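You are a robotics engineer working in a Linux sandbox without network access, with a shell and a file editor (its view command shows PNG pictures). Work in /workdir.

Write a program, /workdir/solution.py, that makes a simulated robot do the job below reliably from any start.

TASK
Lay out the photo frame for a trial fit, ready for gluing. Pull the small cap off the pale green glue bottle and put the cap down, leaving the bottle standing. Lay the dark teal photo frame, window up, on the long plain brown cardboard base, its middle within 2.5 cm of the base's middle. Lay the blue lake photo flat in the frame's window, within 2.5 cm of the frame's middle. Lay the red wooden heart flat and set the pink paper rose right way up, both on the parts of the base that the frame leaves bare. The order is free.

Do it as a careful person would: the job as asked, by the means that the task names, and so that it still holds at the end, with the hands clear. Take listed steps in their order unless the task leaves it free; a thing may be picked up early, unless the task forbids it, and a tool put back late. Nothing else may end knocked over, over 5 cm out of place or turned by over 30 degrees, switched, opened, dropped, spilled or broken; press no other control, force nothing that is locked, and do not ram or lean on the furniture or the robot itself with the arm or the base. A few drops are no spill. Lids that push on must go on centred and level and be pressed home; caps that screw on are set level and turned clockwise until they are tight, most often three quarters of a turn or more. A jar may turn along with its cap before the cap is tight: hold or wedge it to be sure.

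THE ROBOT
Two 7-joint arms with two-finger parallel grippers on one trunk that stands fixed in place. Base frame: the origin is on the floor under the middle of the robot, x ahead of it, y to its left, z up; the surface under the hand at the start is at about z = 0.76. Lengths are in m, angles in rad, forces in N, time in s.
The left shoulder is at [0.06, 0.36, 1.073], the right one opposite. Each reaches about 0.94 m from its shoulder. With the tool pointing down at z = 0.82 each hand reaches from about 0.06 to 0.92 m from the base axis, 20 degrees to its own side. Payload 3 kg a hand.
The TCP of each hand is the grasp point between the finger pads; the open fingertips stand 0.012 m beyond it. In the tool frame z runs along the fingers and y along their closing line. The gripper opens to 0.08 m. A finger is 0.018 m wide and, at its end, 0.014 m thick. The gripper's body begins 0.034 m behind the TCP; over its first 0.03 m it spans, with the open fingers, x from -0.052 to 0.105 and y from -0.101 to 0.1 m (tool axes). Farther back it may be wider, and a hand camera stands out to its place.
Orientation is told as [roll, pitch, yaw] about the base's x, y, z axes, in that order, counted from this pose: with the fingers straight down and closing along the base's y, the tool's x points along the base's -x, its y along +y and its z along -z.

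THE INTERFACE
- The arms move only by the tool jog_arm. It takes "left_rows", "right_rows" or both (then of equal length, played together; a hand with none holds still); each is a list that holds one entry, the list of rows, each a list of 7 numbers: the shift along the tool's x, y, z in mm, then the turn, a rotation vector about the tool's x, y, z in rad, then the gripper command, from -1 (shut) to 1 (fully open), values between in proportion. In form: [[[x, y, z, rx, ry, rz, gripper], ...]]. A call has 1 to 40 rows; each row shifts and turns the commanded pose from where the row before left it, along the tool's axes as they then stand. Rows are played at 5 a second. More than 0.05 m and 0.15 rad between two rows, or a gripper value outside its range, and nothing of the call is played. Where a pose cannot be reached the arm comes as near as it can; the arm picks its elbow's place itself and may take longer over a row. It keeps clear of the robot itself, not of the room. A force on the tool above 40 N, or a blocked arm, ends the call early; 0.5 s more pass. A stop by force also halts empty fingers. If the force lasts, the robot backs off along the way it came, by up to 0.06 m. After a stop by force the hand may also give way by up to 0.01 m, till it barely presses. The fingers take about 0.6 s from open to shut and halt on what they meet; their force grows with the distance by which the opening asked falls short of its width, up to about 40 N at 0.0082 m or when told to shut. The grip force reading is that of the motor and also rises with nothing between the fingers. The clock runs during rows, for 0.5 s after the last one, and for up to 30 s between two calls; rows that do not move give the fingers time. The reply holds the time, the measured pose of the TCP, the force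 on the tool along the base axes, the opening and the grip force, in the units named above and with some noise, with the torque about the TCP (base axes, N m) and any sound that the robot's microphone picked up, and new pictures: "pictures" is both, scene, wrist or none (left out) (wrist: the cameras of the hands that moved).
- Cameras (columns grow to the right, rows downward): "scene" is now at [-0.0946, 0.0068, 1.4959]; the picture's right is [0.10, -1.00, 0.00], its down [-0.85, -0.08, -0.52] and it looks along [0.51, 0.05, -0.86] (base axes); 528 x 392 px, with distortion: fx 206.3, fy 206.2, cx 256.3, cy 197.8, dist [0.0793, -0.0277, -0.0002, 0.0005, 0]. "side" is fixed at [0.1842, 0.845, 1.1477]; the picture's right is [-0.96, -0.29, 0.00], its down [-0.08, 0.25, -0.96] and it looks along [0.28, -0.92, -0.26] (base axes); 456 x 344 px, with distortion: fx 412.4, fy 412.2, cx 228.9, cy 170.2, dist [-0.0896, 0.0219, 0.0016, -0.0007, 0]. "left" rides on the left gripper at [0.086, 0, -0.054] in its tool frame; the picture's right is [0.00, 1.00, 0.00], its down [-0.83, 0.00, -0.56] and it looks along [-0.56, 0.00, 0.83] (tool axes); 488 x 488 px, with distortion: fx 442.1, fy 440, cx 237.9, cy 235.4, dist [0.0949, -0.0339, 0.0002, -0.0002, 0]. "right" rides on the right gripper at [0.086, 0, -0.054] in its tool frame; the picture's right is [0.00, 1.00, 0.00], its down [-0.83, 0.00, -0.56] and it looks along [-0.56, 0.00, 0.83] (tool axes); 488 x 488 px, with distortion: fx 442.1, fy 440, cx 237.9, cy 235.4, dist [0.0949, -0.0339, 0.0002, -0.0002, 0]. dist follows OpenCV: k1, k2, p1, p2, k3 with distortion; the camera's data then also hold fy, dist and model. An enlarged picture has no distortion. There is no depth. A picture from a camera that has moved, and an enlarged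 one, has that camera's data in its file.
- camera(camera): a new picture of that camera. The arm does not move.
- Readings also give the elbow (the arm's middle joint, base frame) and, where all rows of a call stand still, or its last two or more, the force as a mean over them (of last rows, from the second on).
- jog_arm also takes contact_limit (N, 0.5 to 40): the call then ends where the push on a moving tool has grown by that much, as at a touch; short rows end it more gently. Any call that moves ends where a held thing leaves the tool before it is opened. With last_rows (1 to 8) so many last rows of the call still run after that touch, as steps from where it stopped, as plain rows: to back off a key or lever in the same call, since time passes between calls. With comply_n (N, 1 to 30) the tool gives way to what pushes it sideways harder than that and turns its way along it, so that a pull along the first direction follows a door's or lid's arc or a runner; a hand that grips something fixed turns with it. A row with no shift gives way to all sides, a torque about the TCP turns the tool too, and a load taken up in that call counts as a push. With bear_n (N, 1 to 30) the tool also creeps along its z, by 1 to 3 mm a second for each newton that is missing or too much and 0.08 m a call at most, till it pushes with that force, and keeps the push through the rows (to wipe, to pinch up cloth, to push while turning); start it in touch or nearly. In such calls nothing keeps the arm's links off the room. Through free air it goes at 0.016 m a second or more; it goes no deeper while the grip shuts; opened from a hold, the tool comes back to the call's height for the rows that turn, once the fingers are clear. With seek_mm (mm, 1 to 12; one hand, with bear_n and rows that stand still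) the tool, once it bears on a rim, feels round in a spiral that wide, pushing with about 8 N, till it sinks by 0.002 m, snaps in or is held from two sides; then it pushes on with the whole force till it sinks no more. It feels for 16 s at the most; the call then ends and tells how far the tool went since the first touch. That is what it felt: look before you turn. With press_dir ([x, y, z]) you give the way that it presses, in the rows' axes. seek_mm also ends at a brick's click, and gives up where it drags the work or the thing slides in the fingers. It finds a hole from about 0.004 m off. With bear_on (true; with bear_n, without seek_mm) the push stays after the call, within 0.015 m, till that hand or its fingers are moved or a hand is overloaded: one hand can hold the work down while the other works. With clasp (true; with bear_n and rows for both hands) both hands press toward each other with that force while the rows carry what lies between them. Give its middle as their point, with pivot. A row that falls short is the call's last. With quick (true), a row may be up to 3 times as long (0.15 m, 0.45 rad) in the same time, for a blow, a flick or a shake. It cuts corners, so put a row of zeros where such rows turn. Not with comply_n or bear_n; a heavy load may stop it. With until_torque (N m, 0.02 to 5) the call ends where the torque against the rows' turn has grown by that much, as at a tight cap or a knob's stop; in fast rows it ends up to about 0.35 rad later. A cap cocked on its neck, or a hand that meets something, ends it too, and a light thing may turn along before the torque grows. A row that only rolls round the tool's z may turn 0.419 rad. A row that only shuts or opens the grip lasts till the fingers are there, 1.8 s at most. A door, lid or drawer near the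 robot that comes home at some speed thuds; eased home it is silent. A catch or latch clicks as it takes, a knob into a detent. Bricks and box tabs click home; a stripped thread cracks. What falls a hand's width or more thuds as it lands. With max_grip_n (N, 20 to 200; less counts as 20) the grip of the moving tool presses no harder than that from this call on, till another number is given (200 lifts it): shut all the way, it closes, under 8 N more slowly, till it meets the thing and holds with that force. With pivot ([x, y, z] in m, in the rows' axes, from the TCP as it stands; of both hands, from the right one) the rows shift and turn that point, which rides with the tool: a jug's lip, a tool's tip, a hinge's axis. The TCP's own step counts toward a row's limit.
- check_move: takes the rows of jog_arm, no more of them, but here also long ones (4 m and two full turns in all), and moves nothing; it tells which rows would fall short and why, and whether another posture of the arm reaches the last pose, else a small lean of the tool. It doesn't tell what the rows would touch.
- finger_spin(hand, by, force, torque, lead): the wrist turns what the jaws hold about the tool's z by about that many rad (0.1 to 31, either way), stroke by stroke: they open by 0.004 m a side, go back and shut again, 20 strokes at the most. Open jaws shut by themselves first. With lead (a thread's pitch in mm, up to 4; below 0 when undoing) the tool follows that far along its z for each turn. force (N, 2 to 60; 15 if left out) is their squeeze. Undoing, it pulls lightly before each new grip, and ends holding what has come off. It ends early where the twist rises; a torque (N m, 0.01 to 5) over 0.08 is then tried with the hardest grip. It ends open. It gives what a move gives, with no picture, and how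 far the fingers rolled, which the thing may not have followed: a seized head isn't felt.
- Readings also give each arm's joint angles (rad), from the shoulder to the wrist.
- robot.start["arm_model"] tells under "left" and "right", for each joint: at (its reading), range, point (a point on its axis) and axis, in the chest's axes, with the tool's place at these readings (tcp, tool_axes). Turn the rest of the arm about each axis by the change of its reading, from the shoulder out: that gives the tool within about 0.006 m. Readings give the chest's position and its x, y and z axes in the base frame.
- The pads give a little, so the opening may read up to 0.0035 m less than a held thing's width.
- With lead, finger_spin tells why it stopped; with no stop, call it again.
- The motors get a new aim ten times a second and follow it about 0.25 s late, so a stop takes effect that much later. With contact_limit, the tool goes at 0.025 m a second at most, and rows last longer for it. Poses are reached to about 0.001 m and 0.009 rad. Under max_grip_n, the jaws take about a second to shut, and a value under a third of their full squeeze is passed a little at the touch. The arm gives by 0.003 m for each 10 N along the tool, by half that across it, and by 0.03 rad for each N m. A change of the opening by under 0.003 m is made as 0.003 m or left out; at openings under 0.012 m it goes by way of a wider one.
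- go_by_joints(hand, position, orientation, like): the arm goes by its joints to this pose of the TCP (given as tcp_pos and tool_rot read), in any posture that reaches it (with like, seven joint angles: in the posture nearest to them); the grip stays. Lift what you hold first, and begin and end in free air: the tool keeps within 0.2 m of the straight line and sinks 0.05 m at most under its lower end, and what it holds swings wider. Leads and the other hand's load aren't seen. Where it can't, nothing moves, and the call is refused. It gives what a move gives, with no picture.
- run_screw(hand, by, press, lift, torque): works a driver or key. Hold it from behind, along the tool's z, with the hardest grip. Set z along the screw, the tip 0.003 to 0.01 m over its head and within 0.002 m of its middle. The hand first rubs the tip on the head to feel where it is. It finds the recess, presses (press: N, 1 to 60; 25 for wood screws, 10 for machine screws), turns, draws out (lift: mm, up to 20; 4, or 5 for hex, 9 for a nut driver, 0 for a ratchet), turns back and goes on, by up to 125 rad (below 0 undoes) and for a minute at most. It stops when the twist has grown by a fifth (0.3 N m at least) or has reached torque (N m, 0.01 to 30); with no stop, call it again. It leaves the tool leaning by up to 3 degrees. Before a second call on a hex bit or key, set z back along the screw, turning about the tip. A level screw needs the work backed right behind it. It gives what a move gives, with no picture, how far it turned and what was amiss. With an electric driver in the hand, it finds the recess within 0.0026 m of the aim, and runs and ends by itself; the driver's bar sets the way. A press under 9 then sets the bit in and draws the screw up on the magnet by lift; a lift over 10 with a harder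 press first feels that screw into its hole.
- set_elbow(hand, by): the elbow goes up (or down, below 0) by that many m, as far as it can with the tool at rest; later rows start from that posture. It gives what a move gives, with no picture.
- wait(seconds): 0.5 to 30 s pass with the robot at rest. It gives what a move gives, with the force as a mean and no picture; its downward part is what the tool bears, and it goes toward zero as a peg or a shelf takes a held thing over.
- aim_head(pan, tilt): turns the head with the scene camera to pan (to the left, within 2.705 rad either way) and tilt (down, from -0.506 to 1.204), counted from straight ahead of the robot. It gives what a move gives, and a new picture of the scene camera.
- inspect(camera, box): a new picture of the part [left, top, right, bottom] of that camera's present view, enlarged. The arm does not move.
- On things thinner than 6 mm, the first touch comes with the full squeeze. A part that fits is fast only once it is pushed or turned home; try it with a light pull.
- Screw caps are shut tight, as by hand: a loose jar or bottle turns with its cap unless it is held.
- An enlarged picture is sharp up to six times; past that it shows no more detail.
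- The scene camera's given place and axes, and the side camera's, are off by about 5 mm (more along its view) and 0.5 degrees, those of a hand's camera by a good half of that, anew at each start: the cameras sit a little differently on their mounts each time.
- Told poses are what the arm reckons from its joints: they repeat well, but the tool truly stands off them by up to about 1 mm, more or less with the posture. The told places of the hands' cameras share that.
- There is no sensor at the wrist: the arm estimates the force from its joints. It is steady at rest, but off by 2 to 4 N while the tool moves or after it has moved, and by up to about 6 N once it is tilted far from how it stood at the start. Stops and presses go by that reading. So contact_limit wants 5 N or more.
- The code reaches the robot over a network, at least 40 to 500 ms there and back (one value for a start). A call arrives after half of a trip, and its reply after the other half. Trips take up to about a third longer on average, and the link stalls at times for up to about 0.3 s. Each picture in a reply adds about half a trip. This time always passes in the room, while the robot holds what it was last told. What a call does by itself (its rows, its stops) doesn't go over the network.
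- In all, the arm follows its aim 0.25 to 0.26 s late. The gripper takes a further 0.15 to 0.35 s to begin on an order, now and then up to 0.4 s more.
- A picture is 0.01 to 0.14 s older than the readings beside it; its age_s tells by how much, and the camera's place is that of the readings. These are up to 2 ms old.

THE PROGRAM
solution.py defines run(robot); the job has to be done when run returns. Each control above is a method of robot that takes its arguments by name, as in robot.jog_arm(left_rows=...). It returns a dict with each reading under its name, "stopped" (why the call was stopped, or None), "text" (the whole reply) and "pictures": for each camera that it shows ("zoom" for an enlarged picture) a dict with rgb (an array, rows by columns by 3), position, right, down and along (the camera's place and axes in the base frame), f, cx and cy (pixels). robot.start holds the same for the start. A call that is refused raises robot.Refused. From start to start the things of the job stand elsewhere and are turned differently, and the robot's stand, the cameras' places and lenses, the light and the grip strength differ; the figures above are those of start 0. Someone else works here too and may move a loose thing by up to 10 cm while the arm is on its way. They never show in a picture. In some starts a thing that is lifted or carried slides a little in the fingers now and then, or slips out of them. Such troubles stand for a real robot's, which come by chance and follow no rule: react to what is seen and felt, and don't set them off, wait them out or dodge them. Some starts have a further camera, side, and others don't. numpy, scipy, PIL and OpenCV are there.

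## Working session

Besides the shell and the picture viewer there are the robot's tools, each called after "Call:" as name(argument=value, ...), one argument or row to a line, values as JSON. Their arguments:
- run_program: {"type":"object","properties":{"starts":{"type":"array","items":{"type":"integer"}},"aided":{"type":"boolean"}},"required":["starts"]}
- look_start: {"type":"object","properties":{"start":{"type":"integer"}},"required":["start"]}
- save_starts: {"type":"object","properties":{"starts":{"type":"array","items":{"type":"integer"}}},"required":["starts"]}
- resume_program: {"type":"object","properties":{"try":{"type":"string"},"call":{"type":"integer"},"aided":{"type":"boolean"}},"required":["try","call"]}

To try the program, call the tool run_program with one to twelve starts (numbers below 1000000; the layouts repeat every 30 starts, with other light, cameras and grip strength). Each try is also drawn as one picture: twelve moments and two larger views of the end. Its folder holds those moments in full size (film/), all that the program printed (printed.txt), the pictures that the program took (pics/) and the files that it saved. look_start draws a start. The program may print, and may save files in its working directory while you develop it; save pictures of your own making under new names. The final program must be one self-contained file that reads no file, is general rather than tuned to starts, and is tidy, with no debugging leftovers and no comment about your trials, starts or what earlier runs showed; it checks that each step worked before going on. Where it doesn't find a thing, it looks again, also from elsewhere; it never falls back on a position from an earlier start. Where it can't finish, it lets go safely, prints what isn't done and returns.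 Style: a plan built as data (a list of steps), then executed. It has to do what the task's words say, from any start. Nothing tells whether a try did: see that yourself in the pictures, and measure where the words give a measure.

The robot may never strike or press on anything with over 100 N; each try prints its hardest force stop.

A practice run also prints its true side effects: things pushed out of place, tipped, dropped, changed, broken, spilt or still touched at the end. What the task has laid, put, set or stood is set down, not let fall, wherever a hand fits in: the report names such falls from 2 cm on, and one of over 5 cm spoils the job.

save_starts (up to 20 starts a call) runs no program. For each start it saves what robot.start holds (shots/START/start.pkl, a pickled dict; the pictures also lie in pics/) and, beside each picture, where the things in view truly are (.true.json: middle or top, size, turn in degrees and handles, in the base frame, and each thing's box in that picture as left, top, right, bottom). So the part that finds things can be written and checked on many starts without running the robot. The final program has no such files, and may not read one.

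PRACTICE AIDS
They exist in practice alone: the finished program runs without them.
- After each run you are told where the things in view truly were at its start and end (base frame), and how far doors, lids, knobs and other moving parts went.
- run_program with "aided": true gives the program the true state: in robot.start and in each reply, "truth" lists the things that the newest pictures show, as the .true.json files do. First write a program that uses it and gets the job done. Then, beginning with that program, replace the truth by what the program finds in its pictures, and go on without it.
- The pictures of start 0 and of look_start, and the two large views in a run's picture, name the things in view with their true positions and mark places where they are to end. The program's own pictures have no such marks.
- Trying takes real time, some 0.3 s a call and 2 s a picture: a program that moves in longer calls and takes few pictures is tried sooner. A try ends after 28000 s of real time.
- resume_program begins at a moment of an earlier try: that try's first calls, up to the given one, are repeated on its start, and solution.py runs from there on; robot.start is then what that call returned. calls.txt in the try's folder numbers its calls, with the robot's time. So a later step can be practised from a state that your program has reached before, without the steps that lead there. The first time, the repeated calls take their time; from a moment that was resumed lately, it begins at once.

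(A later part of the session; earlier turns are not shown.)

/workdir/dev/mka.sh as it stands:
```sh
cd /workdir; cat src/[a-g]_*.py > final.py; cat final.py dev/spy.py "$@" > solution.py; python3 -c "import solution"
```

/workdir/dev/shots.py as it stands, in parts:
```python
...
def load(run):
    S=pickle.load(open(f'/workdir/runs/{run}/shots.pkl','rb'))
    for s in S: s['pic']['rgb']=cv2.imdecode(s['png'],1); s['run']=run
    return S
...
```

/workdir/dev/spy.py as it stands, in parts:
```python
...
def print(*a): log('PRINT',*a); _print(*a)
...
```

```bash
cd /workdir && sed -n 900,1290p solution.py
```

```text
        if self.chart is None:
            self.chart = view
            self.free_space = view.free_space(self.edge, [box_of(*item) for item in self.things.items()])

    def find(self, name, ruled_out=()):
        """Looks for a missing thing with the head camera, then with a hand camera at its last place and all round."""
        if name not in self.things:
            self.survey(ruled_out)
        hand = self.hand_for(name)
        side = np.sign(hand.arm.shoulder[1])
        places = [self.last_places[name]] if name in self.last_places else []
        for place in places + [np.array([self.edge + out, side * across, TABLE]) for out, across in SEARCHED]:
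            if name in self.things:
                return
            with suppress(NoWay):
                hand.begin(self.shunning(views_of('base', Thing(place, 0.0), hand)), self.room(hand))
                self.measure(hand, name)
        if name not in self.things:
            self.poor_views.append(hand.pose.axes)
            raise Setback(f'the {name} was not found')

    def see(self, view, name):
        """Measures a thing near where it was, or anywhere in the chart if it is missing; tells whether it shows."""
        old = self.things.get(name)
        thing = self.spotted(view, name, lambda places: old is None or np.linalg.norm(places - old.at, axis=-1) < 0.2)
        thing = thing and refine(view, name, thing)
        if thing and old and name not in PATCH:
            thing = thing._replace(yaw=old.yaw + wrap(thing.yaw - old.yaw, np.pi))
        if thing:
            self.note(name, thing)
        return bool(thing)

    def together(self, name, other):
        return ({name, other} <= set(self.things)
                and apart(self.things[other].at, self.things[name].at) < max(SIZE[name] + SIZE[other]) / 2 + 0.01)

    def measure(self, hand, name):
        """Measures a thing, and what lies on or under it, with a hand camera; tells whether all of them show."""
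        view = self.view = hand_view(hand.picture()).balance(self.edge)
        names = [name] + [other for other in SEEN_WITH.get(name, ()) if self.together(name, other)]
        self.unseen = [other for other in (*SURVEYED, 'cap') if other in names and not self.see(view, other)]
        outline = name == 'frame' and not self.unseen and window_outline(view, self.things['frame'])
        if outline:
            self.window = outline._replace(thing=Thing(to_local(self.things['frame'], outline.thing.at), 0.0))
        if name in ('frame', 'photo'):
            self.photo_seated = (len(names) == 2 and not self.unseen
                                 and lies_within(view, self.window_floor(), self.things['photo']))
        return not self.unseen

    def window_floor(self):
        frame, middle = self.things['frame'], self.window.thing.at if self.window else [0, 0]
        return Thing(to_world(frame, at_height(middle, WINDOW_FLOOR)), frame.yaw)

    def shunning(self, options):
        """Makes routes dearer that begin with a view from which something did not show or did not work."""
        def dislike(axes):
            return 0.7 * sum(angle_between(poor, axes) < 50 * DEG for poor in self.poor_views)

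        return [option._replace(cost=option.cost + dislike(option.poses[0].axes)) for option in options]

    def sight(self, hand, name, options_for):
        """Looks at a thing from the start of the best route to it; gives that route as it suits what was seen."""
        ruled_out, misses = [], 0
        for _ in range(7):
            self.find(name, ruled_out)
            hand.asked = OPEN
            try:
                hand.begin(self.shunning(options_for(self.things[name])), self.room(hand, name))
            except NoWay:
                if name in self.last_places:
                    raise
                ruled_out.append(self.things.pop(name).at)  # seen from afar only, it may be something else
                continue
            if self.measure(hand, name):
                options = options_for(self.things[name])
                near = [option for option in options if hand.is_at(option.poses[0], 0.035, 20 * DEG)]
                route = hand.arm.choose(hand.joints, near, self.room(hand, name), at_work=True) if near else None
                if route:
                    return route
                continue
            self.poor_views.append(hand.pose.axes)
            misses += 1
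            if misses % 2 == 0 or name == 'bottle':
                lost = {other: self.things.pop(other) for other in self.unseen}
                ruled_out += [lost[name].at] if name in lost and misses > 2 else []
        raise Setback(f'there was no good view of the {name}')

    def look(self, name, headings=ROUND):
        self.sight(self.right, name, lambda thing: views_of(name, thing, self.right, headings))
        return self.things[name]

    def look_at_edge(self):
        """Measures the table's front edge from above, where nothing hangs before it."""
        hand = self.right
        hand.begin(views_of('frame', Thing(np.array([self.edge, 0.02, TABLE]), 0.0), hand, [0.0]), self.room(hand))
        edge = hand_view(hand.picture()).table_edge(self.edge + 0.05, self.edge - 0.05, np.linspace(-0.07, 0.11, 61))
        if edge is None:
            raise Setback("the table's edge did not show")
        self.edge = edge

    def true_cameras(self):
        """Finds from two views of the frame how far the right hand's and the head's camera are off their places."""
        hand = self.right
        self.find('frame')
        surveyed, frames, effects, heights = self.things['frame'], [], [], []
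        for heading in (90 * DEG, -90 * DEG):
            frames.append(self.look('frame', [heading]))
            if self.window is None:
                raise Setback("the frame's window did not show")
            axes, eye = hand.pose.axes, hand.pose.at + hand.pose.axes @ CAMERA_PLACE
            ray = frames[-1].at - eye
            effects.append((axes - np.outer(ray, axes[2]) / ray[2])[:2])
            heights.append([*axes[2], -ray[2] * (1 / self.window.scale - 1)])
        height = np.mean(heights, axis=0)
        error = np.linalg.solve(np.vstack([effects[0] - effects[1], height[:3]]),
                                [*(frames[1].at - frames[0].at)[:2], height[3]])
        if np.linalg.norm(np.cross(error, CAMERA_AXIS)) > 0.011 or abs(frames[1].yaw - frames[0].yaw) > 2 * DEG:
            raise Setback('the two views of the frame do not agree')
        hand.camera_error = error
        frame = frames[1]._replace(at=frames[1].at + np.r_[effects[1] @ error, 0])
        if apart(frame.at, surveyed.at) < 0.03:
            self.head_error = at_height(frame.at - surveyed.at, 0)
            self.edge += self.head_error[0]
            self.things = {name: thing._replace(at=thing.at + self.head_error) for name, thing in self.things.items()}
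        self.things['frame'] = frame
        self.cameras_trued = True


# ---------------------------------------------------------------- the work

CARRY_HEIGHT = 0.03  # of a thing's underside over the table: clear of a rose on the base
BOTTLE_GRIP_HEIGHT = 0.069
BOTTLE_LIFT = 0.013
OVERHANG = 0.032  # of the photo over the table's edge, so that a finger gets under it
WINDOW_PLAY = np.subtract(WINDOW, SIZE['photo'][:2]) / 2
PINCH_SKEW = 1.3 * DEG  # by which the curled photo points left of the fingers that pinch it
PHOTO_POINTS = lattice(*[np.linspace(-0.5, 0.5, 4)] * 2, [0]) * SIZE['photo']

# Openings at which each thing is held.
HOLDS = {'bottle': (0.033, 0.043), 'cap': (0.0095, 0.017), 'frame': (0.015, 0.026), 'photo': (0.0006, 0.004),
         'heart': (0.003, 0.036), 'rose': (0.017, 0.03)}
# Closing line, grip point in the thing's own axes, and cost.
GRIPS = {'heart': [(90 * DEG, (0.0055, 0), 0.1), (45 * DEG, (0.002, 0.0035), 0), (-45 * DEG, (0.002, -0.0035), 0)],
         'rose': [(closing * DEG, (0, 0), 0) for closing in range(0, 180, 30)]}
# How to tell a fallen thing, the opening and how far toward its top to take it, and the dip and height to let it go at.
RIGHTING = {'cap': (fallen_cap, 0.035, 0.006, 42 * DEG, 0.019), 'rose': (overturned_rose, 0.038, 0.0, 36 * DEG, 0.026),
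            'heart': (heart_on_edge, 0.05, 0.0, 42 * DEG, 0.017)}


def tips_on(point, axes, toward_edge=0.4):
    """The pose that has the fingertips on a point; of leaning ones, a part that far toward their low edge."""
    low_side = -np.sign(axes[2, 0]) * FINGER_HALF_WIDTH
    tilted = min(1.0, abs(axes[2, 0]) / 0.4)
    over = axes @ [toward_edge * tilted * low_side, 0, FINGERTIP]
    return Pose(point - at_height(over, axes[2] @ [low_side, 0, FINGERTIP]), axes)


def fingertips(pose, width):
    """Points on the ends of the fingers at an opening."""
    across = [side * (width / 2 + out) for side in (-1, 1) for out in (0, FINGER_THICKNESS + 0.002)]
    return pose.at + lattice([-FINGER_HALF_WIDTH, FINGER_HALF_WIDTH], across, [FINGERTIP]) @ pose.axes.T


def under_photo(foot, heading, slope, dip, roll, depth, width):
    """The pose whose lower finger reaches by depth under the near end of a photo that slopes up from its far end."""
    end = foot + SIZE['photo'][0] * (np.sin(slope) * UP - np.cos(slope) * flat(heading))
    axes = tool(heading, dip)
    return Pose(end + axes @ [width / 2, 0, depth - FINGERTIP], tool(heading, dip, roll))


def transfer(name, thing, goal, grip):
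    """The poses of moving a flat thing: view, over it, grip, lifted, over the goal, and set down."""
    end = carried(grip, thing, goal)
    high = grip.at[2] - thing.at[2] + max(TABLE + CARRY_HEIGHT, thing.at[2] + 0.015)
    view = view_of(name, thing, grip.axes)
    return [view, shifted(grip, 0.025 * UP), grip, raised(grip, high), raised(end, high), end]


def bottle_grip(bottle):
    """The side grip of a standing bottle, with the fingers along its yaw."""
    return Pose(bottle.at + BOTTLE_GRIP_HEIGHT * UP, tool(bottle.yaw, 6 * DEG))


def bottle_view(bottle):
    return view_of('bottle', bottle, tool(bottle.yaw, 25 * DEG))


class Job(Bench):
    """The steps of the work, and the checks on them."""

    def __init__(self, robot):
        super().__init__(robot)
        self.bottle_home = None
        self.bottle_turn = 0.0
        self.cap_off = self.reviewed = False

    # ---- taking and setting down

    def grasp(self, hand, name, force=20):
        if hand.jaws(0, force):
            raise Setback(f'the fingers caught on something at the {name}')
        self.check_hold(hand, name)

    def close_on(self, hand, name, grip):
        """Takes a small thing with the fingertips just off what it lies on; a grip that fails is shunned next time."""
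        hand.move(shifted(grip, 0.016 * UP), step=0.015)
        hand.feel(grip, step=0.001, deeper=0.008)
        self.poor_views.append(grip.axes)
        if hand.pose.at[2] > grip.at[2] + 0.002:
            raise Setback(f'the fingers came down on something at the {name}')
        hand.move(shifted(hand.pose, 0.0007 * UP), step=0.003)
        self.grasp(hand, name)
        self.poor_views.pop()

    @staticmethod
    def check_hold(hand, name):
        least, most = HOLDS[name]
        if not least <= hand.opening <= most:
            raise Setback(f'the {name} is not in the fingers (opening {hand.opening:.4f} m)')

    def lower(self, hand, name, pose):
        """Lowers what a hand holds to a pose, or till it rests; it may have slid down in the fingers."""
        if hand.pose.at[2] > pose.at[2] + 0.03:
            hand.move(shifted(pose, 0.025 * UP), step=0.015)
        if hand.feel(shifted(pose, 0.0002 * UP)):
            hand.play([shifted(hand.pose, 0.0007 * UP)], 0.003)
        self.check_hold(hand, name)

    def set_down(self, hand, name, pose):
        self.lower(hand, name, pose)
        hand.jaws(hand.opening + 0.016)
        hand.move(shifted(hand.pose, 0.05 * UP), step=0.015)

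    def finger_cost(self, pose, width, name):
        """Grows as the open fingers come near other things."""
        tips = fingertips(pose, width)
        below = [other for other, thing in self.things.items() if box_of(other, thing).top < tips[:, 2].min() + 0.002]
        return 60 * max(0, 0.012 - self.space(tips, name, *below).min())

    def stands(self, name):
        """Looks at a small thing from straight above; tells whether it is the right way up."""
        self.sight(self.hand_for(name), name,
                   lambda thing: [Option([view_of(name, thing, tool(way, 56 * DEG))]) for way in ROUND])
        fallen = RIGHTING[name][0](self.view, self.things[name])
        if fallen:
            self.note(name, fallen)
        else:
            self.upright.add(name)
        return not fallen

    def clear_spot(self, name):
        """A place on the table, near a small thing, with room for the fingers all round."""
        own = at_height(self.things[name].at, TABLE)
        places = own + lattice(*[np.linspace(-0.1, 0.1, 11)] * 2, [0])
        room = np.minimum(self.space(places, name), places[:, 0] - self.edge)
        stretch = np.maximum(np.linalg.norm((places - self.hand_for(name).arm.shoulder)[:, :2], axis=1) - 0.66, 0)
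        return places[np.argmax(np.minimum(room, 0.05) - 0.2 * np.linalg.norm(places - own, axis=1) - 0.4 * stretch)]

    def stand_up(self, name):
        """Tilts a small thing the right way up in a clear place; one that lies awkwardly is only moved and turned."""
        hand, thing, spot = self.hand_for(name), self.things[name], self.clear_spot(name)
        _, width, offset, dip, height = RIGHTING[name]
        grip = tips_on(to_world(thing, [offset, 0, 0.001]), tool(thing.yaw, 116 * DEG))
        moves = [(grip, Pose(spot + height * UP, tool(heading, dip)), 0) for heading in ROUND]
        handy = np.sign(hand.arm.shoulder[1]) * np.array([-135, 60]) * DEG
        for way, yaw in product(ROUND, handy[np.abs(wrap(handy - thing.yaw)) > 30 * DEG]):
            grip = tips_on(thing.at + 0.001 * UP, tool(thing.yaw + way))
            moves.append((grip, carried(grip, thing, Thing(spot, yaw)), 1 + abs(np.sin(way))))
        options = []
        for grip, end, cost in moves:
            lifted = shifted(grip, 0.025 * UP)
            options.append(Option([lifted, grip, lifted, raised(end, lifted.at[2]), end],
                                  cost + 3 * self.finger_cost(grip, width, name)))
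        hand.asked = width
        _, grip, lifted, over, end = hand.begin(self.shunning(options), self.room(hand, name)).poses
        self.close_on(hand, name, grip)
        try:
            hand.move(lifted, over, step=0.012)
            self.set_down(hand, name, end)
        finally:
            self.presume(name, hand.pose.at, 0.0)

    def let_go(self, side):
        """After a setback: sets down what a hand may still hold, and draws it clear."""
        hand = getattr(self, side)
        if hand.asked == 0:
            hand.jaws(0, 20)
            if hand.opening > HOLDS['photo'][1]:
                hand.feel(Pose(at_height(hand.pose.at, TABLE), hand.pose.axes))
                hand.play([shifted(hand.pose, 0.001 * UP)], 0.003)
            hand.jaws(OPEN if hand is self.left else hand.opening + 0.02)
        clear = backed(hand.pose, 0.06 if hand is self.left else 0.03)
        if hand.pose.at[2] < TRAVEL_HEIGHT:
            hand.play([clear, raised(clear, TRAVEL_HEIGHT)], 0.015)
        if hand is self.left:
            self.bottle_held = False

    # ---- bottle and cap

    def bottle_spot(self):
        """A clear place for the bottle that both hands reach, away from the rest of the work."""
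        places = lattice(np.arange(self.edge + 0.06, 0.62, 0.01), np.arange(0.16, 0.42, 0.01), [TABLE])
        work = np.min([box_gap(box_of(name, self.things[name]), places)
                       for name in ('frame', 'photo', 'base') if name in self.things], axis=0, initial=1.0)
        reach = np.linalg.norm((places - self.right.arm.shoulder)[:, :2], axis=1)
        score = (4 * np.minimum(self.space(places, 'bottle'), 0.055) + 2 * np.minimum(work, 0.13)
                 - 3 * np.maximum(reach - 0.82, 0) - 0.3 * np.linalg.norm(places[:, :2] - [0.5, 0.3], axis=1))
        return places[np.argmax(score)]

    def bottle_way(self, start, goal):
        """The poses that carry the bottle low over the table, round other things, to a goal."""
        bends = (start.at + goal.at) / 2 + lattice(*[np.linspace(-0.12, 0.12, 13)] * 2, [0])
        ways = np.concatenate([np.linspace(start.at, bends, 12), np.linspace(bends, goal.at, 12)])
        costs = (200 * (np.maximum(0.035 - self.space(ways, 'bottle'), 0) ** 2).sum(0)
                 + 20 * (np.diff(ways, axis=0) ** 2).sum((0, 2)) + (ways[..., 0].min(0) < self.edge + 0.04))
        bend = Thing(bends[np.argmin(costs)], start.yaw + wrap(goal.yaw - start.yaw) / 2)
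        return [shifted(bottle_grip(place), BOTTLE_LIFT * UP) for place in (start, bend, goal)] + [bottle_grip(goal)]

    def take_bottle(self, goals_for):
        """Takes the bottle by its side with the left hand and stands it at one of the goals that go with the grip."""
        hand = self.left

        def options(bottle):
            found = []
            for swerve in np.arange(-60, 46, 15) * DEG:
                bottle = bottle._replace(yaw=bearing(bottle.at - hand.arm.shoulder) + swerve)
                grip = bottle_grip(bottle)
                for goal, cost in goals_for(bottle):
                    poses = [bottle_view(bottle), backed(grip, 0.08), grip, *self.bottle_way(bottle, goal)]
                    found.append(Option(poses, cost + 0.1 * abs(swerve), (bottle, goal)))
            return found

        route = self.sight(hand, 'bottle', options)
        (bottle, goal), grip = route.note, route.poses[2]
        for distance in (0.08, 0.04):
            hand.move(backed(grip, distance), step=0.015)
            if not self.measure(hand, 'bottle') or apart(self.things['bottle'].at, bottle.at) > 0.02:
                raise Setback('the bottle is no longer where it was seen')
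        self.presumed.add('bottle')
        if hand.feel(grip, step=0.004):
            raise Setback('the left hand met something on its way to the bottle')
        self.grasp(hand, 'bottle')
        self.bottle_held = True
        self.bottle_home = bottle.at if self.bottle_home is None else self.bottle_home
        self.carry_bottle(goal)

    def held_bottle(self):
        return Thing(at_height(self.left.pose.at, TABLE), bearing(self.left.pose.axes[:, 2]))

    def carry_bottle(self, goal):
        """Watches the bottle on its way: once it has slid down in the fingers it would drag on the table and tip."""
        hand, start = self.left, self.held_bottle()
        *way, end = self.bottle_way(start, goal)
        gripped = held_collar(hand.picture())
        try:
            for pose in legs([hand.pose, *way], 0.016):
                hand.move(pose, step=0.009)
                collar = held_collar(hand.picture())
                if (collar & gripped).sum() < 0.8 * (collar | gripped).sum():
                    raise Setback('the bottle has shifted in the fingers')
            self.lower(hand, 'bottle', end)
        finally:
            self.presume('bottle', *self.held_bottle())
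            self.bottle_turn += wrap(self.things['bottle'].yaw - start.yaw)

    def hold_bottle(self):
        spot = self.bottle_spot()
        self.take_bottle(lambda bottle: [(Thing(spot, -90 * DEG), 0)])

    def cap_routes(self):
        """Ways to take the cap from the side opposite the left hand, pull it off and stand it beside the bottle."""
        bottle = self.held_bottle()
        places = np.array([bottle.at + reach * flat(bottle.yaw + side * DEG)
                           for reach in (0.06, 0.08, 0.11) for side in range(-60, 61, 20)])
        off_way = np.linalg.norm(places[:, None] - np.linspace(bottle.at, self.bottle_home, 20), axis=2)
        scores = (2 * np.minimum(self.space(places, 'bottle'), 0.035) + 2 * np.minimum(places[:, 0] - self.edge, 0.06)
                  + np.minimum(off_way.min(1), 0.06) + 0.5 * np.minimum(off_way[:, -1], 0.12) + 0.1 * places[:, 1])
        seat, options = Thing(bottle.at + CAP_SEAT * UP, 0.0), []
        for dip, (place, score) in product((55 * DEG, 65 * DEG), zip(places, scores)):
            grip = Pose(seat.at + 0.017 * UP, tool(bottle.yaw + np.pi, dip))
            end = carried(grip, seat, Thing(place, 0.0))
            pulled = shifted(grip, 0.028 * UP)
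            poses = [backed(grip, 0.06), grip, pulled, raised(end, pulled.at[2]), end]
            options.append(Option(poses, -10 * score, place))
        return options

    def uncap(self):
        hand = self.right
        hand.asked = 0.035
        route = hand.begin(self.cap_routes(), self.room(hand))
        planned = self.held_bottle()
```

```bash
cd /workdir && sed -n 1290,1690p solution.py
```

```text
        planned = self.held_bottle()
        for _ in range(3):
            if not self.measure(hand, 'bottle'):
                raise Setback('the top of the bottle did not show')
            if nozzle_shows(self.view, self.things['bottle']):
                self.cap_off = True
                return
            if apart(self.things['bottle'].at, self.left.pose.at) < 0.008:
                break
            self.left.jaws(0.055)
            if self.measure(hand, 'bottle'):
                self.left.move(bottle_grip(planned._replace(at=self.things['bottle'].at)), step=0.005)
            self.grasp(self.left, 'bottle')
        shift = self.things['bottle'].at - planned.at
        _, grip, pulled, over, end = (shifted(pose, shift) for pose in route.poses)
        hand.move(backed(grip, 0.03), step=0.01)
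        if hand.feel(grip, step=0.003):
            raise Setback('the right hand met something on its way to the cap')
        self.grasp(hand, 'cap')
        hand.move(pulled, step=0.003)
        self.check_hold(hand, 'cap')
        self.cap_off = True
        self.presume('cap', route.note + shift, 0.0)
        hand.move(over, step=0.015)
        self.set_down(hand, 'cap', end)

    def goals_home(self, bottle):
        """The bottle's own place and turn or, dearer, a mere turn from which a new grip gets it there; with costs."""
        whole, half = (bottle._replace(yaw=bottle.yaw - part * self.bottle_turn) for part in (1, 0.5))
        return [(whole._replace(at=self.bottle_home), 0), (whole, 1), (half, 1.5)]

    def return_bottle(self):
        hand, bottle = self.left, self.held_bottle()
        if self.bottle_held:
            options = [Option(self.bottle_way(bottle, goal), cost, goal) for goal, cost in self.goals_home(bottle)]
            route = hand.arm.choose(hand.joints, options, self.room(hand, 'bottle'), at_work=True)
            if route is None:
                raise NoWay('the bottle has to be taken anew')
            self.carry_bottle(route.note)
        else:
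            self.take_bottle(self.goals_home)
        self.bottle_held = False
        hand.jaws(OPEN)
        hand.move(backed(hand.pose, 0.08), step=0.012)
        self.sight(hand, 'bottle', lambda bottle: [Option([bottle_view(Thing(bottle.at, way))]) for way in ROUND])
        self.cap_off = nozzle_shows(self.view, self.things['bottle'])

    def bottle_stands_free(self):
        if self.bottle_held or not self.known('bottle'):
            return False
        return self.bottle_home is None or (apart(self.things['bottle'].at, self.bottle_home) < 0.03
                                            and abs(self.bottle_turn) < 20 * DEG)

    def stand_cap(self):
        if not self.stands('cap'):
            self.stand_up('cap')

    # ---- frame, heart and rose

    def frame_on_base(self):
        frame, base = self.things.get('frame'), self.things.get('base')
        return (self.known('frame', 'base') and apart(frame.at, base.at) < 0.012
                and abs(wrap(frame.yaw - base.yaw - np.pi / 2, np.pi)) < 15 * DEG)

    def frame_goal(self):
        """The frame lies across the base, which leaves both ends of the base bare."""
        if self.frame_on_base():
            return self.things['frame']
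        base = self.things['base']
        return Thing(base.at + SIZE['base'][2] * UP, base.yaw + np.pi / 2)

    def lay_frame(self):
        hand, base = self.right, self.look('base')
        if self.frame_on_base():
            return
        border = (SIZE['frame'][1] + WINDOW[1]) / 4

        def options(frame):
            found = []
            for side, facing, crossing in product((-1, 1), (0, np.pi), (-np.pi / 2, np.pi / 2)):
                for axes, cost in leanings(frame.yaw + facing, frame.at, hand.arm.shoulder):
                    grip = tips_on(to_world(frame, [0, side * border, WINDOW_FLOOR + 0.002]), axes)
                    poses = transfer('frame', frame, Thing(base.at + SIZE['base'][2] * UP, base.yaw + crossing), grip)
                    crowding = sum(self.finger_cost(pose, 0.04, 'frame') for pose in (grip, poses[-1]))
                    found.append(Option(poses, cost + crowding))
            return found

        _, above, grip, lifted, over, end = self.sight(hand, 'frame', options).poses
        frame = self.things['frame']
        hand.asked = 0.04
        hand.move(shifted(above, 0.02 * UP), above, step=0.02)
        if hand.feel(shifted(grip, (TABLE - frame.at[2]) * UP), step=0.0015):
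            hand.move(shifted(hand.pose, 0.002 * UP), step=0.003)
        self.grasp(hand, 'frame')
        self.photo_seated = False
        try:
            hand.move(raised(lifted, hand.pose.at[2] + 0.01), over, step=0.015)
            self.set_down(hand, 'frame', end)
        finally:
            spin = bearing(hand.pose.axes[:, 1]) - bearing(grip.axes[:, 1])
            self.presume('frame', hand.pose.at + turned(spin * UP) @ (frame.at - grip.at), frame.yaw + spin)
        self.look('base')

    def on_bare_base(self, name):
        if not self.known(name, 'base'):
            return False
        middle = at_height(self.things[name].at, 0)
        return (box_gap(box_of('base', self.things['base']), middle) < -0.017
                and box_gap(box_of('frame', self.frame_goal()), middle) > SIZE[name][1] / 2 + 0.003)

    def off_frame_place(self, name):
        """Whether the heart or the rose leaves room for the frame and the fingers that bring it."""
        if not {name, 'base'} <= set(self.things) or self.on_bare_base(name):
            return True
        return box_gap(box_of('frame', self.frame_goal()), at_height(self.things[name].at, 0)) > 0.035

    def bare_spot(self, name):
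        """The middle of the base's bare end that falls to the heart or the rose."""
        base = self.things['base']
        shift = to_local(base, self.frame_goal().at)[0]
        ends = [to_world(base, [shift / 2 + side * (SIZE['base'][0] + SIZE['frame'][1]) / 4, 0, SIZE['base'][2]])
                for side in (-1, 1)]
        own = self.things[name].at
        other = self.things.get({'heart': 'rose', 'rose': 'heart'}[name])
        if other is None:
            return min(ends, key=lambda end: apart(end, own))
        costs = [apart(ends[k], own) + apart(ends[1 - k], other.at) + (apart(ends[k], other.at) < 0.05) for k in (0, 1)]
        return ends[int(np.argmin(costs))]

    def lay_trim(self, name):
        """Moves the heart or the rose onto a bare end of the base."""
        hand, width = self.right, SIZE[name][1] + 0.018
        toward_edge = 0.8 if name == 'heart' else 0.4  # higher up, leaning fingers would ride over the thin heart
        if not (self.known(name) and self.frame_on_base()):
            self.look('base')
        if self.on_bare_base(name):
            return

        def options(thing):
            found, spot = [], self.bare_spot(name)
            for (closing, offset, cost), side, spin in product(GRIPS[name], (-1, 1), (-60 * DEG, 0, 60 * DEG)):
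                for axes, lean_cost in leanings(thing.yaw + closing + side * np.pi / 2, thing.at, hand.arm.shoulder):
                    grip = tips_on(to_world(thing, [*offset, 0.001]), axes, toward_edge)
                    poses = transfer(name, thing, Thing(spot, thing.yaw + spin), grip)
                    crowding = sum(self.finger_cost(pose, width, name) for pose in (grip, poses[-1]))
                    found.append(Option(poses, cost + lean_cost + 0.05 * abs(spin) + crowding))
            return found

        _, above, grip, lifted, over, end = self.sight(hand, name, options).poses
        hand.asked = width
        hand.move(above, step=0.015)
        self.close_on(hand, name, grip)
        try:
            hand.move(lifted, over, step=0.015)
            self.set_down(hand, name, end)
        finally:
            self.presume(name, hand.pose.at, 0.0)
        self.look('base')

    def set_trim(self, name):
        if not self.stands(name):
            self.stand_up(name)
        elif not self.on_bare_base(name):
            self.lay_trim(name)

    def trim_is_set(self, name):
        return self.on_bare_base(name) and name in self.upright

    # ---- photo

    def on_frame(self, photo):
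        return photo.at[2] > self.things['frame'].at[2]

    def leans(self, photo):
        """Whether a photo that is not on the frame lies partly on the frame or the base."""
        points = to_world(photo, PHOTO_POINTS) * [1, 1, 0]
        gap = min(box_gap(box_of(name, self.things[name]), points).min() for name in ('frame', 'base'))
        return gap < 0 and not self.on_frame(photo)

    def press_spot(self, photo):
        """Where to press on the photo: in its middle or, so as not to bend one that leans, at its low edge."""
        if self.on_frame(photo):
            low = np.clip(to_local(photo, self.window_floor().at)[:2] / WINDOW_PLAY, -1, 1)
            return Thing(to_world(photo, [0.016 * low[0], 0.019 * low[1], 0]), photo.yaw + np.pi / 2)
        if not self.leans(photo):
            return Thing(to_world(photo, [0.006, 0, 0]), photo.yaw)
        edges = [Thing(photo.at + reach * flat(photo.yaw + turn * DEG), photo.yaw + turn * DEG)
                 for reach, turn in ((0.032, 0), (0.019, 90), (0.032, 180), (0.019, 270))]
        return max(edges, key=lambda edge: self.space(to_world(edge, lattice([0], [-0.02, 0.02], [0])), 'photo').min())

    def slide_photo(self, path_for):
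        """Presses on the photo with both fingertips and slides it along the places that path_for gives."""
        hand = self.right

        def options(photo):
            photo = photo._replace(yaw=wrap(photo.yaw, np.pi))
            found, spot, path = [], self.press_spot(photo), path_for(photo)
            farthest = max((photo, *path), key=lambda place: apart(place.at, hand.arm.shoulder))
            for facing in (0, np.pi):
                for axes, cost in leanings(spot.yaw + facing, farthest.at, hand.arm.shoulder):
                    press = tips_on(spot.at + SIZE['photo'][2] * UP, axes)
                    found.append(Option([view_of('photo', photo, axes), shifted(press, 0.012 * UP), press,
                                         *[carried(press, photo, place) for place in path]], cost, path[-1]))
            return found

        route = self.sight(hand, 'photo', options)
        if self.photo_seated:
            return
        _, above, press, *path = route.poses
        photo = self.things['photo']
        hand.asked = 0.024
        hand.move(shifted(above, 0.02 * UP), above, step=0.02)
        if not hand.feel(press, step=0.001, deeper=photo.at[2] - TABLE + 0.008):
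            raise Setback('the fingers did not meet the photo')
        if photo.at[2] == TABLE and not self.leans(photo) and not refine(hand_view(hand.picture()), 'photo', photo):
            raise Setback('the photo is no longer where it was seen')
        hand.play([shifted(pose, (hand.pose.at[2] - press.at[2]) * UP) for pose in path], 0.008, bear_n=5)
        self.presume('photo', *route.note)
        hand.play([shifted(hand.pose, 0.035 * UP)], 0.01)

    def way_clear(self, photo):
        """The place to which a leaning photo is best drawn off what it leans on."""
        shifts = np.array([reach * flat(way) for reach in (0.03, 0.05, 0.07, 0.09) for way in ROUND])
        points = to_world(photo, PHOTO_POINTS) + np.linspace(0, shifts, 6)[:, :, None]
        crowding = (np.maximum(0.012 - self.space(points, 'photo'), 0) ** 2).sum(2)
        lengths, ends = np.linalg.norm(shifts, axis=1), photo.at + shifts
        costs = (lengths * (1 + 3000 * crowding.mean(0)) + 1000 * crowding[-1]
                 + 0.3 * np.linalg.norm(ends[:, :2] - [self.edge, 0], axis=1) + (ends[:, 0] < self.edge + 0.05))
        return [photo._replace(at=ends[np.argmin(costs)])]

    def way_to_edge(self, photo):
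        """Two places by which the photo slides clear of other things till it juts over the table's edge."""
        if self.leans(photo):
            return self.way_clear(photo)
        last = self.edge - OVERHANG + SIZE['photo'][0] / 2
        back, aside, end_y = lattice([-0.03, 0, 0.05, 0.12], np.arange(-3, 16) * 0.02, np.arange(-3, 5) * 0.04).T
        bends = np.stack(np.broadcast_arrays(np.maximum(last, photo.at[0] - back), photo.at[1] + aside, photo.at[2]), 1)
        ends = np.stack(np.broadcast_arrays(last, end_y, photo.at[2]), 1)
        middles = np.concatenate([np.linspace(photo.at, bends, 8), np.linspace(bends, ends, 14)])
        crowding = np.maximum(0.025 - self.space(middles[:, :, None] + PHOTO_POINTS, 'photo').min(2), 0) ** 2
        lengths = np.linalg.norm(np.diff(middles, axis=0), axis=2).sum(0)
        stretch = np.maximum(np.linalg.norm((bends - self.right.arm.shoulder)[:, :2], axis=1) - 0.84, 0)
        best = np.argmin(500 * crowding.sum(0) + lengths + 0.3 * np.abs(end_y - 0.02) + 30 * stretch)
        return [Thing(bends[best], photo.yaw if back[best] == aside[best] == 0 else 0.0), Thing(ends[best], 0.0)]

    def juts_out(self):
        photo = self.things['photo']
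        return (abs(self.edge - photo.at[0] + SIZE['photo'][0] / 2 - OVERHANG) < 0.006
                and abs(wrap(photo.yaw, np.pi)) < 8 * DEG)

    def photo_routes(self):
        """Ways to pinch the jutting photo, stand its far end in the window and let it down on the lower finger."""
        photo, window = self.things['photo'], self.window_floor()
        heading = wrap(photo.yaw, np.pi)
        foot = at_height(photo.at + flat(heading) * SIZE['photo'][0] / 2, TABLE)
        options = []
        dips = np.array([46, 54, 62]) * DEG
        for roll, facing, dip, turn_late in product((np.pi / 2, -np.pi / 2), (0, np.pi), dips, (False, True)):
            scoop = [under_photo(foot + 0.002 * part * flat(heading), heading, 14 * DEG * part, (49 - 9 * part) * DEG,
                                 roll, 0.017, OPEN) for part in (0, 0.5, 1)]
            before = shifted(scoop[0], -0.004 * flat(heading))
            way = window.yaw + facing
            goal = window.at + 0.0005 * UP + (WINDOW[0] / 2 - 0.0125) * flat(way)
            stood = under_photo(goal, way, dip + 2 * DEG, dip, roll, 0.014, 0)
            stood = stood._replace(axes=turned(-PINCH_SKEW * tool(way, dip)[:, 0]) @ stood.axes)
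            lowered = [under_photo(goal, way, slope, dip + part * (62 * DEG - dip), roll, 0.012, 0.03)
                       for part, slope in zip((0.25, 0.5, 0.75, 1), np.linspace(dip - 7 * DEG, 16 * DEG, 5)[1:])]
            lifted, over = shifted(scoop[-1], [0.04, 0, 0.045]), shifted(stood, 0.025 * UP)
            midway = Pose(over.at + 0.03 * UP, tool(heading, 62 * DEG, roll)) if turn_late else lifted
            drawn = shifted(lowered[-1], -0.014 * flat(way))
            options.append(Option([backed(before, 0.07), before, *scoop, lifted, midway, over, stood, *lowered, drawn],
                                  dip - dips[0] + 0.3 * turn_late))
        return options

    def carry_photo(self):
        """Slides the photo, too thin to be taken off the top, to the table's edge and lays it in the window."""
        hand = self.right
        self.look_at_edge()
        for _ in range(3):
            if 'photo' not in self.things or not self.juts_out():
                self.slide_photo(self.way_to_edge)
            self.look('frame')
            self.look('photo', np.arange(-90, 91, 30) * DEG)
            if self.juts_out():
                break
        else:
            raise Setback('the photo did not come to the edge of the table')
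        poses = hand.begin(self.photo_routes(), self.room(hand, 'photo')).poses
        (_, before, *scoop, lifted, midway, over, stood), (*lowered, drawn) = poses[:9], poses[9:]
        hand.move(before, step=0.01)
        hand.move(*scoop, step=0.005)
        self.grasp(hand, 'photo', force=200)
        try:
            hand.move(lifted, midway, over, step=0.015)
            hand.move(stood, step=0.005)
            aside = WINDOW_PLAY[1] * stood.axes[:, 0]  # a corner that stands on the rim drops in
            hand.move(shifted(stood, aside), shifted(stood, -aside), stood, step=0.001)
            self.check_hold(hand, 'photo')
        finally:
            self.presume('photo', hand.pose.at + 0.04 * hand.pose.axes[:, 2], bearing(hand.pose.axes[:, 2]))
        hand.jaws(0.03)
        hand.move(*lowered, step=0.005)
        hand.move(drawn, shifted(drawn, 0.04 * UP), step=0.005)

    def way_to_window(self, photo):
        window = self.window_floor()
        return [Thing(at_height(window.at, photo.at[2]), photo.yaw + wrap(window.yaw - photo.yaw, np.pi))]

    def look_at_window(self):
        self.look('frame', self.things['frame'].yaw + np.array([-15, 0, 15, 165, 180, 195]) * DEG)

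    def lay_photo(self):
        """Brings the photo to the window or, where it already lies on the frame, slides it to the middle."""
        photo = self.things['photo'] if self.known('photo') else self.look('photo')
        if self.photo_seated:
            return
        if self.on_frame(photo):
            self.slide_photo(self.way_to_window)
        else:
            self.carry_photo()
        self.look_at_window()

    def review(self):
        """Looks once more at the finished work."""
        self.look('base')
        self.find('frame')
        self.look_at_window()
        self.reviewed = True


# ---------------------------------------------------------------- the plan

Step = namedtuple('Step', 'goal hand action is_done needs', defaults=(lambda job: True,))
TRIES = 6


def clearing_step(name):
    return Step(f"move the {name} out of the frame's way", 'right', lambda job: job.lay_trim(name),
                lambda job: job.off_frame_place(name))


def trim_step(goal, name):
    return Step(goal, 'right', lambda job: job.set_trim(name), lambda job: job.trim_is_set(name), Job.frame_on_base)


def parking_step(side):
    return Step(f'take the {side} hand clear', side, lambda job: job.park(getattr(job, side)),
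                lambda job: getattr(job, side).is_at(getattr(job, side).rest))


PREPARING = [
    Step('look over the table', 'right', Job.survey, lambda job: job.chart is not None),
    Step('true the cameras', 'right', Job.true_cameras, lambda job: job.cameras_trued),
    Step('hold the bottle', 'left', Job.hold_bottle, lambda job: job.bottle_held),
]
UNCAPPING = [
    Step('pull the cap off and put it down', 'right', Job.uncap, lambda job: job.cap_off, lambda job: job.bottle_held),
]
CLEARING = [clearing_step('heart'), clearing_step('rose')]
LAYING = [
    Step('lay the frame on the base', 'right', Job.lay_frame, Job.frame_on_base),
    Step('lay the photo in the window', 'right', Job.lay_photo, lambda job: job.photo_seated, Job.frame_on_base),
    trim_step('lay the heart flat on the base', 'heart'),
    trim_step('set the rose right way up on the base', 'rose'),
]
TIDYING = [
    parking_step('right'),
    Step('stand the bottle back in its place', 'left', Job.return_bottle, Job.bottle_stands_free),
    Step('see that the cap stands', 'left', Job.stand_cap, lambda job: 'cap' in job.upright,
         lambda job: job.cap_off and not job.bottle_held),
    parking_step('left'),
]
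REVIEWING = [Step('look over the finished work', 'right', Job.review, lambda job: job.reviewed)]
# Later rounds of laying mend whatever has shifted meanwhile, or is found amiss in the review.
PLAN = PREPARING + UNCAPPING + CLEARING + 2 * LAYING + TIDYING + REVIEWING + 2 * LAYING + TIDYING


def carry_out(job, step):
    """Tries a step till its check holds; a step whose check already holds is passed over."""
    job.poor_views = []
    for _ in range(TRIES):
        if step.is_done(job) or not step.needs(job):
            return
        try:
            step.action(job)
        except (Setback, job.robot.Refused) as setback:
            print(f'Trying to {step.goal}: {setback}.')
            job.let_go(step.hand)


def run(robot):
    job = Job(robot)
    for step in PLAN:
        carry_out(job, step)
    undone = [step.goal for step in UNCAPPING + LAYING + TIDYING if not step.is_done(job)]
    print('Not done: ' + '; '.join(undone) + '.' if undone else 'All done.')
```

```bash
cd /workdir && printf '\n\n' >> src/d_vision.py && tail -c 200 src/d_vision.py | cat -A | tail -5; sh dev/mka.sh && cp final.py solution.py && grep -n -B3 "^# -----" solution.py | head -60; python - <<'E'
import json,glob
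zs={}
for f in glob.glob('/workdir/shots/*/pics/*scene.true.json'):
    d=json.load(open(f))
    items = d if isinstance(d,list) else d.get('things',d)
    break
print(f, str(d)[:1200])
E
```

```text
        box = [int(value) for value in (*corners.min(0), *corners.max(0))]$
        pictures.append(robot.inspect(camera='scene', box=box)['pictures']['zoom'])$
    return pictures$
$
$
53-    """An arm has no clear way to where it is wanted."""
54-
55-
56:# ---------------------------------------------------------------- geometry
--
142-    return np.array(list(product(*axes)), float)
143-
144-
145:# ---------------------------------------------------------------- arm model and choice of routes
--
296-        return np.minimum(self.gap(skin, targets=False), self.robot_gap(skin)).min(1) / 0.01
297-
298-
299:# ---------------------------------------------------------------- moving a hand
--
401-        return picture
402-
403-
404:# ---------------------------------------------------------------- seeing
--
776-    return pictures
777-
778-
779:# ---------------------------------------------------------------- knowing where the things are
--
1027-        self.cameras_trued = True
1028-
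1029-
1030:# ---------------------------------------------------------------- the work
--
1619-        self.reviewed = True
1620-
1621-
1622:# ---------------------------------------------------------------- the plan
/workdir/shots/3/pics/000_scene.true.json {'time_s': 0.0, 'things': [{'name': 'glue bottle', 'centre': [0.661, 0.194, 0.824], 'size': [0.039, 0.039, 0.128], 'yaw': -39.0, 'tilt': 0, 'foot_top_z': [0.76, 0.888], 'box': [151, 183, 167, 207]}, {'name': 'photo frame', 'centre': [0.508, -0.033, 0.765], 'size': [0.113, 0.157, 0.01], 'yaw': -90.0, 'tilt': 0, 'foot_top_z': [0.76, 0.77], 'box': [207, 206, 243, 245]}, {'name': 'cardboard base', 'top': [0.63, -0.26, 0.77], 'size': [0.072, 0.216], 'yaw': -4.0}, {'name': 'lake photo', 'centre': [0.75, -0.11, 0.761], 'corners': [[0.802, -0.136, 0.76], [0.794, -0.073, 0.76], [0.698, -0.084, 0.76], [0.706, -0.148, 0.76]], 'top_z': 0.762, 'own_corners': [[0.698, -0.084, 0.76], [0.706, -0.148, 0.76], [0.802, -0.136, 0.76], [0.794, -0.073, 0.76]], 'lies_open': 1.0, 'box': [225, 171, 244, 188]}, {'name': 'wooden heart', 'centre': [0.841, -0.278, 0.762], 'size': [0.032, 0.029, 0.004], 'yaw': 83.0, 'tilt': 0, 'foot_top_z': [0.76, 0.764], 'box': [263, 159, 269, 163]}, {'name': 'cardboard base', 'centre': [0.629, -0.262, 0.765], 'size': [0.106, 0.238, 0.01], 'yaw': 0.0, 'tilt': 0, 'foot_top_z': [0.76, 0.77], 'box': [244, 181, 303, 203]}, {'name': 'rolled paper rose', 'centre': [0.594, -0.463, 0.7
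```

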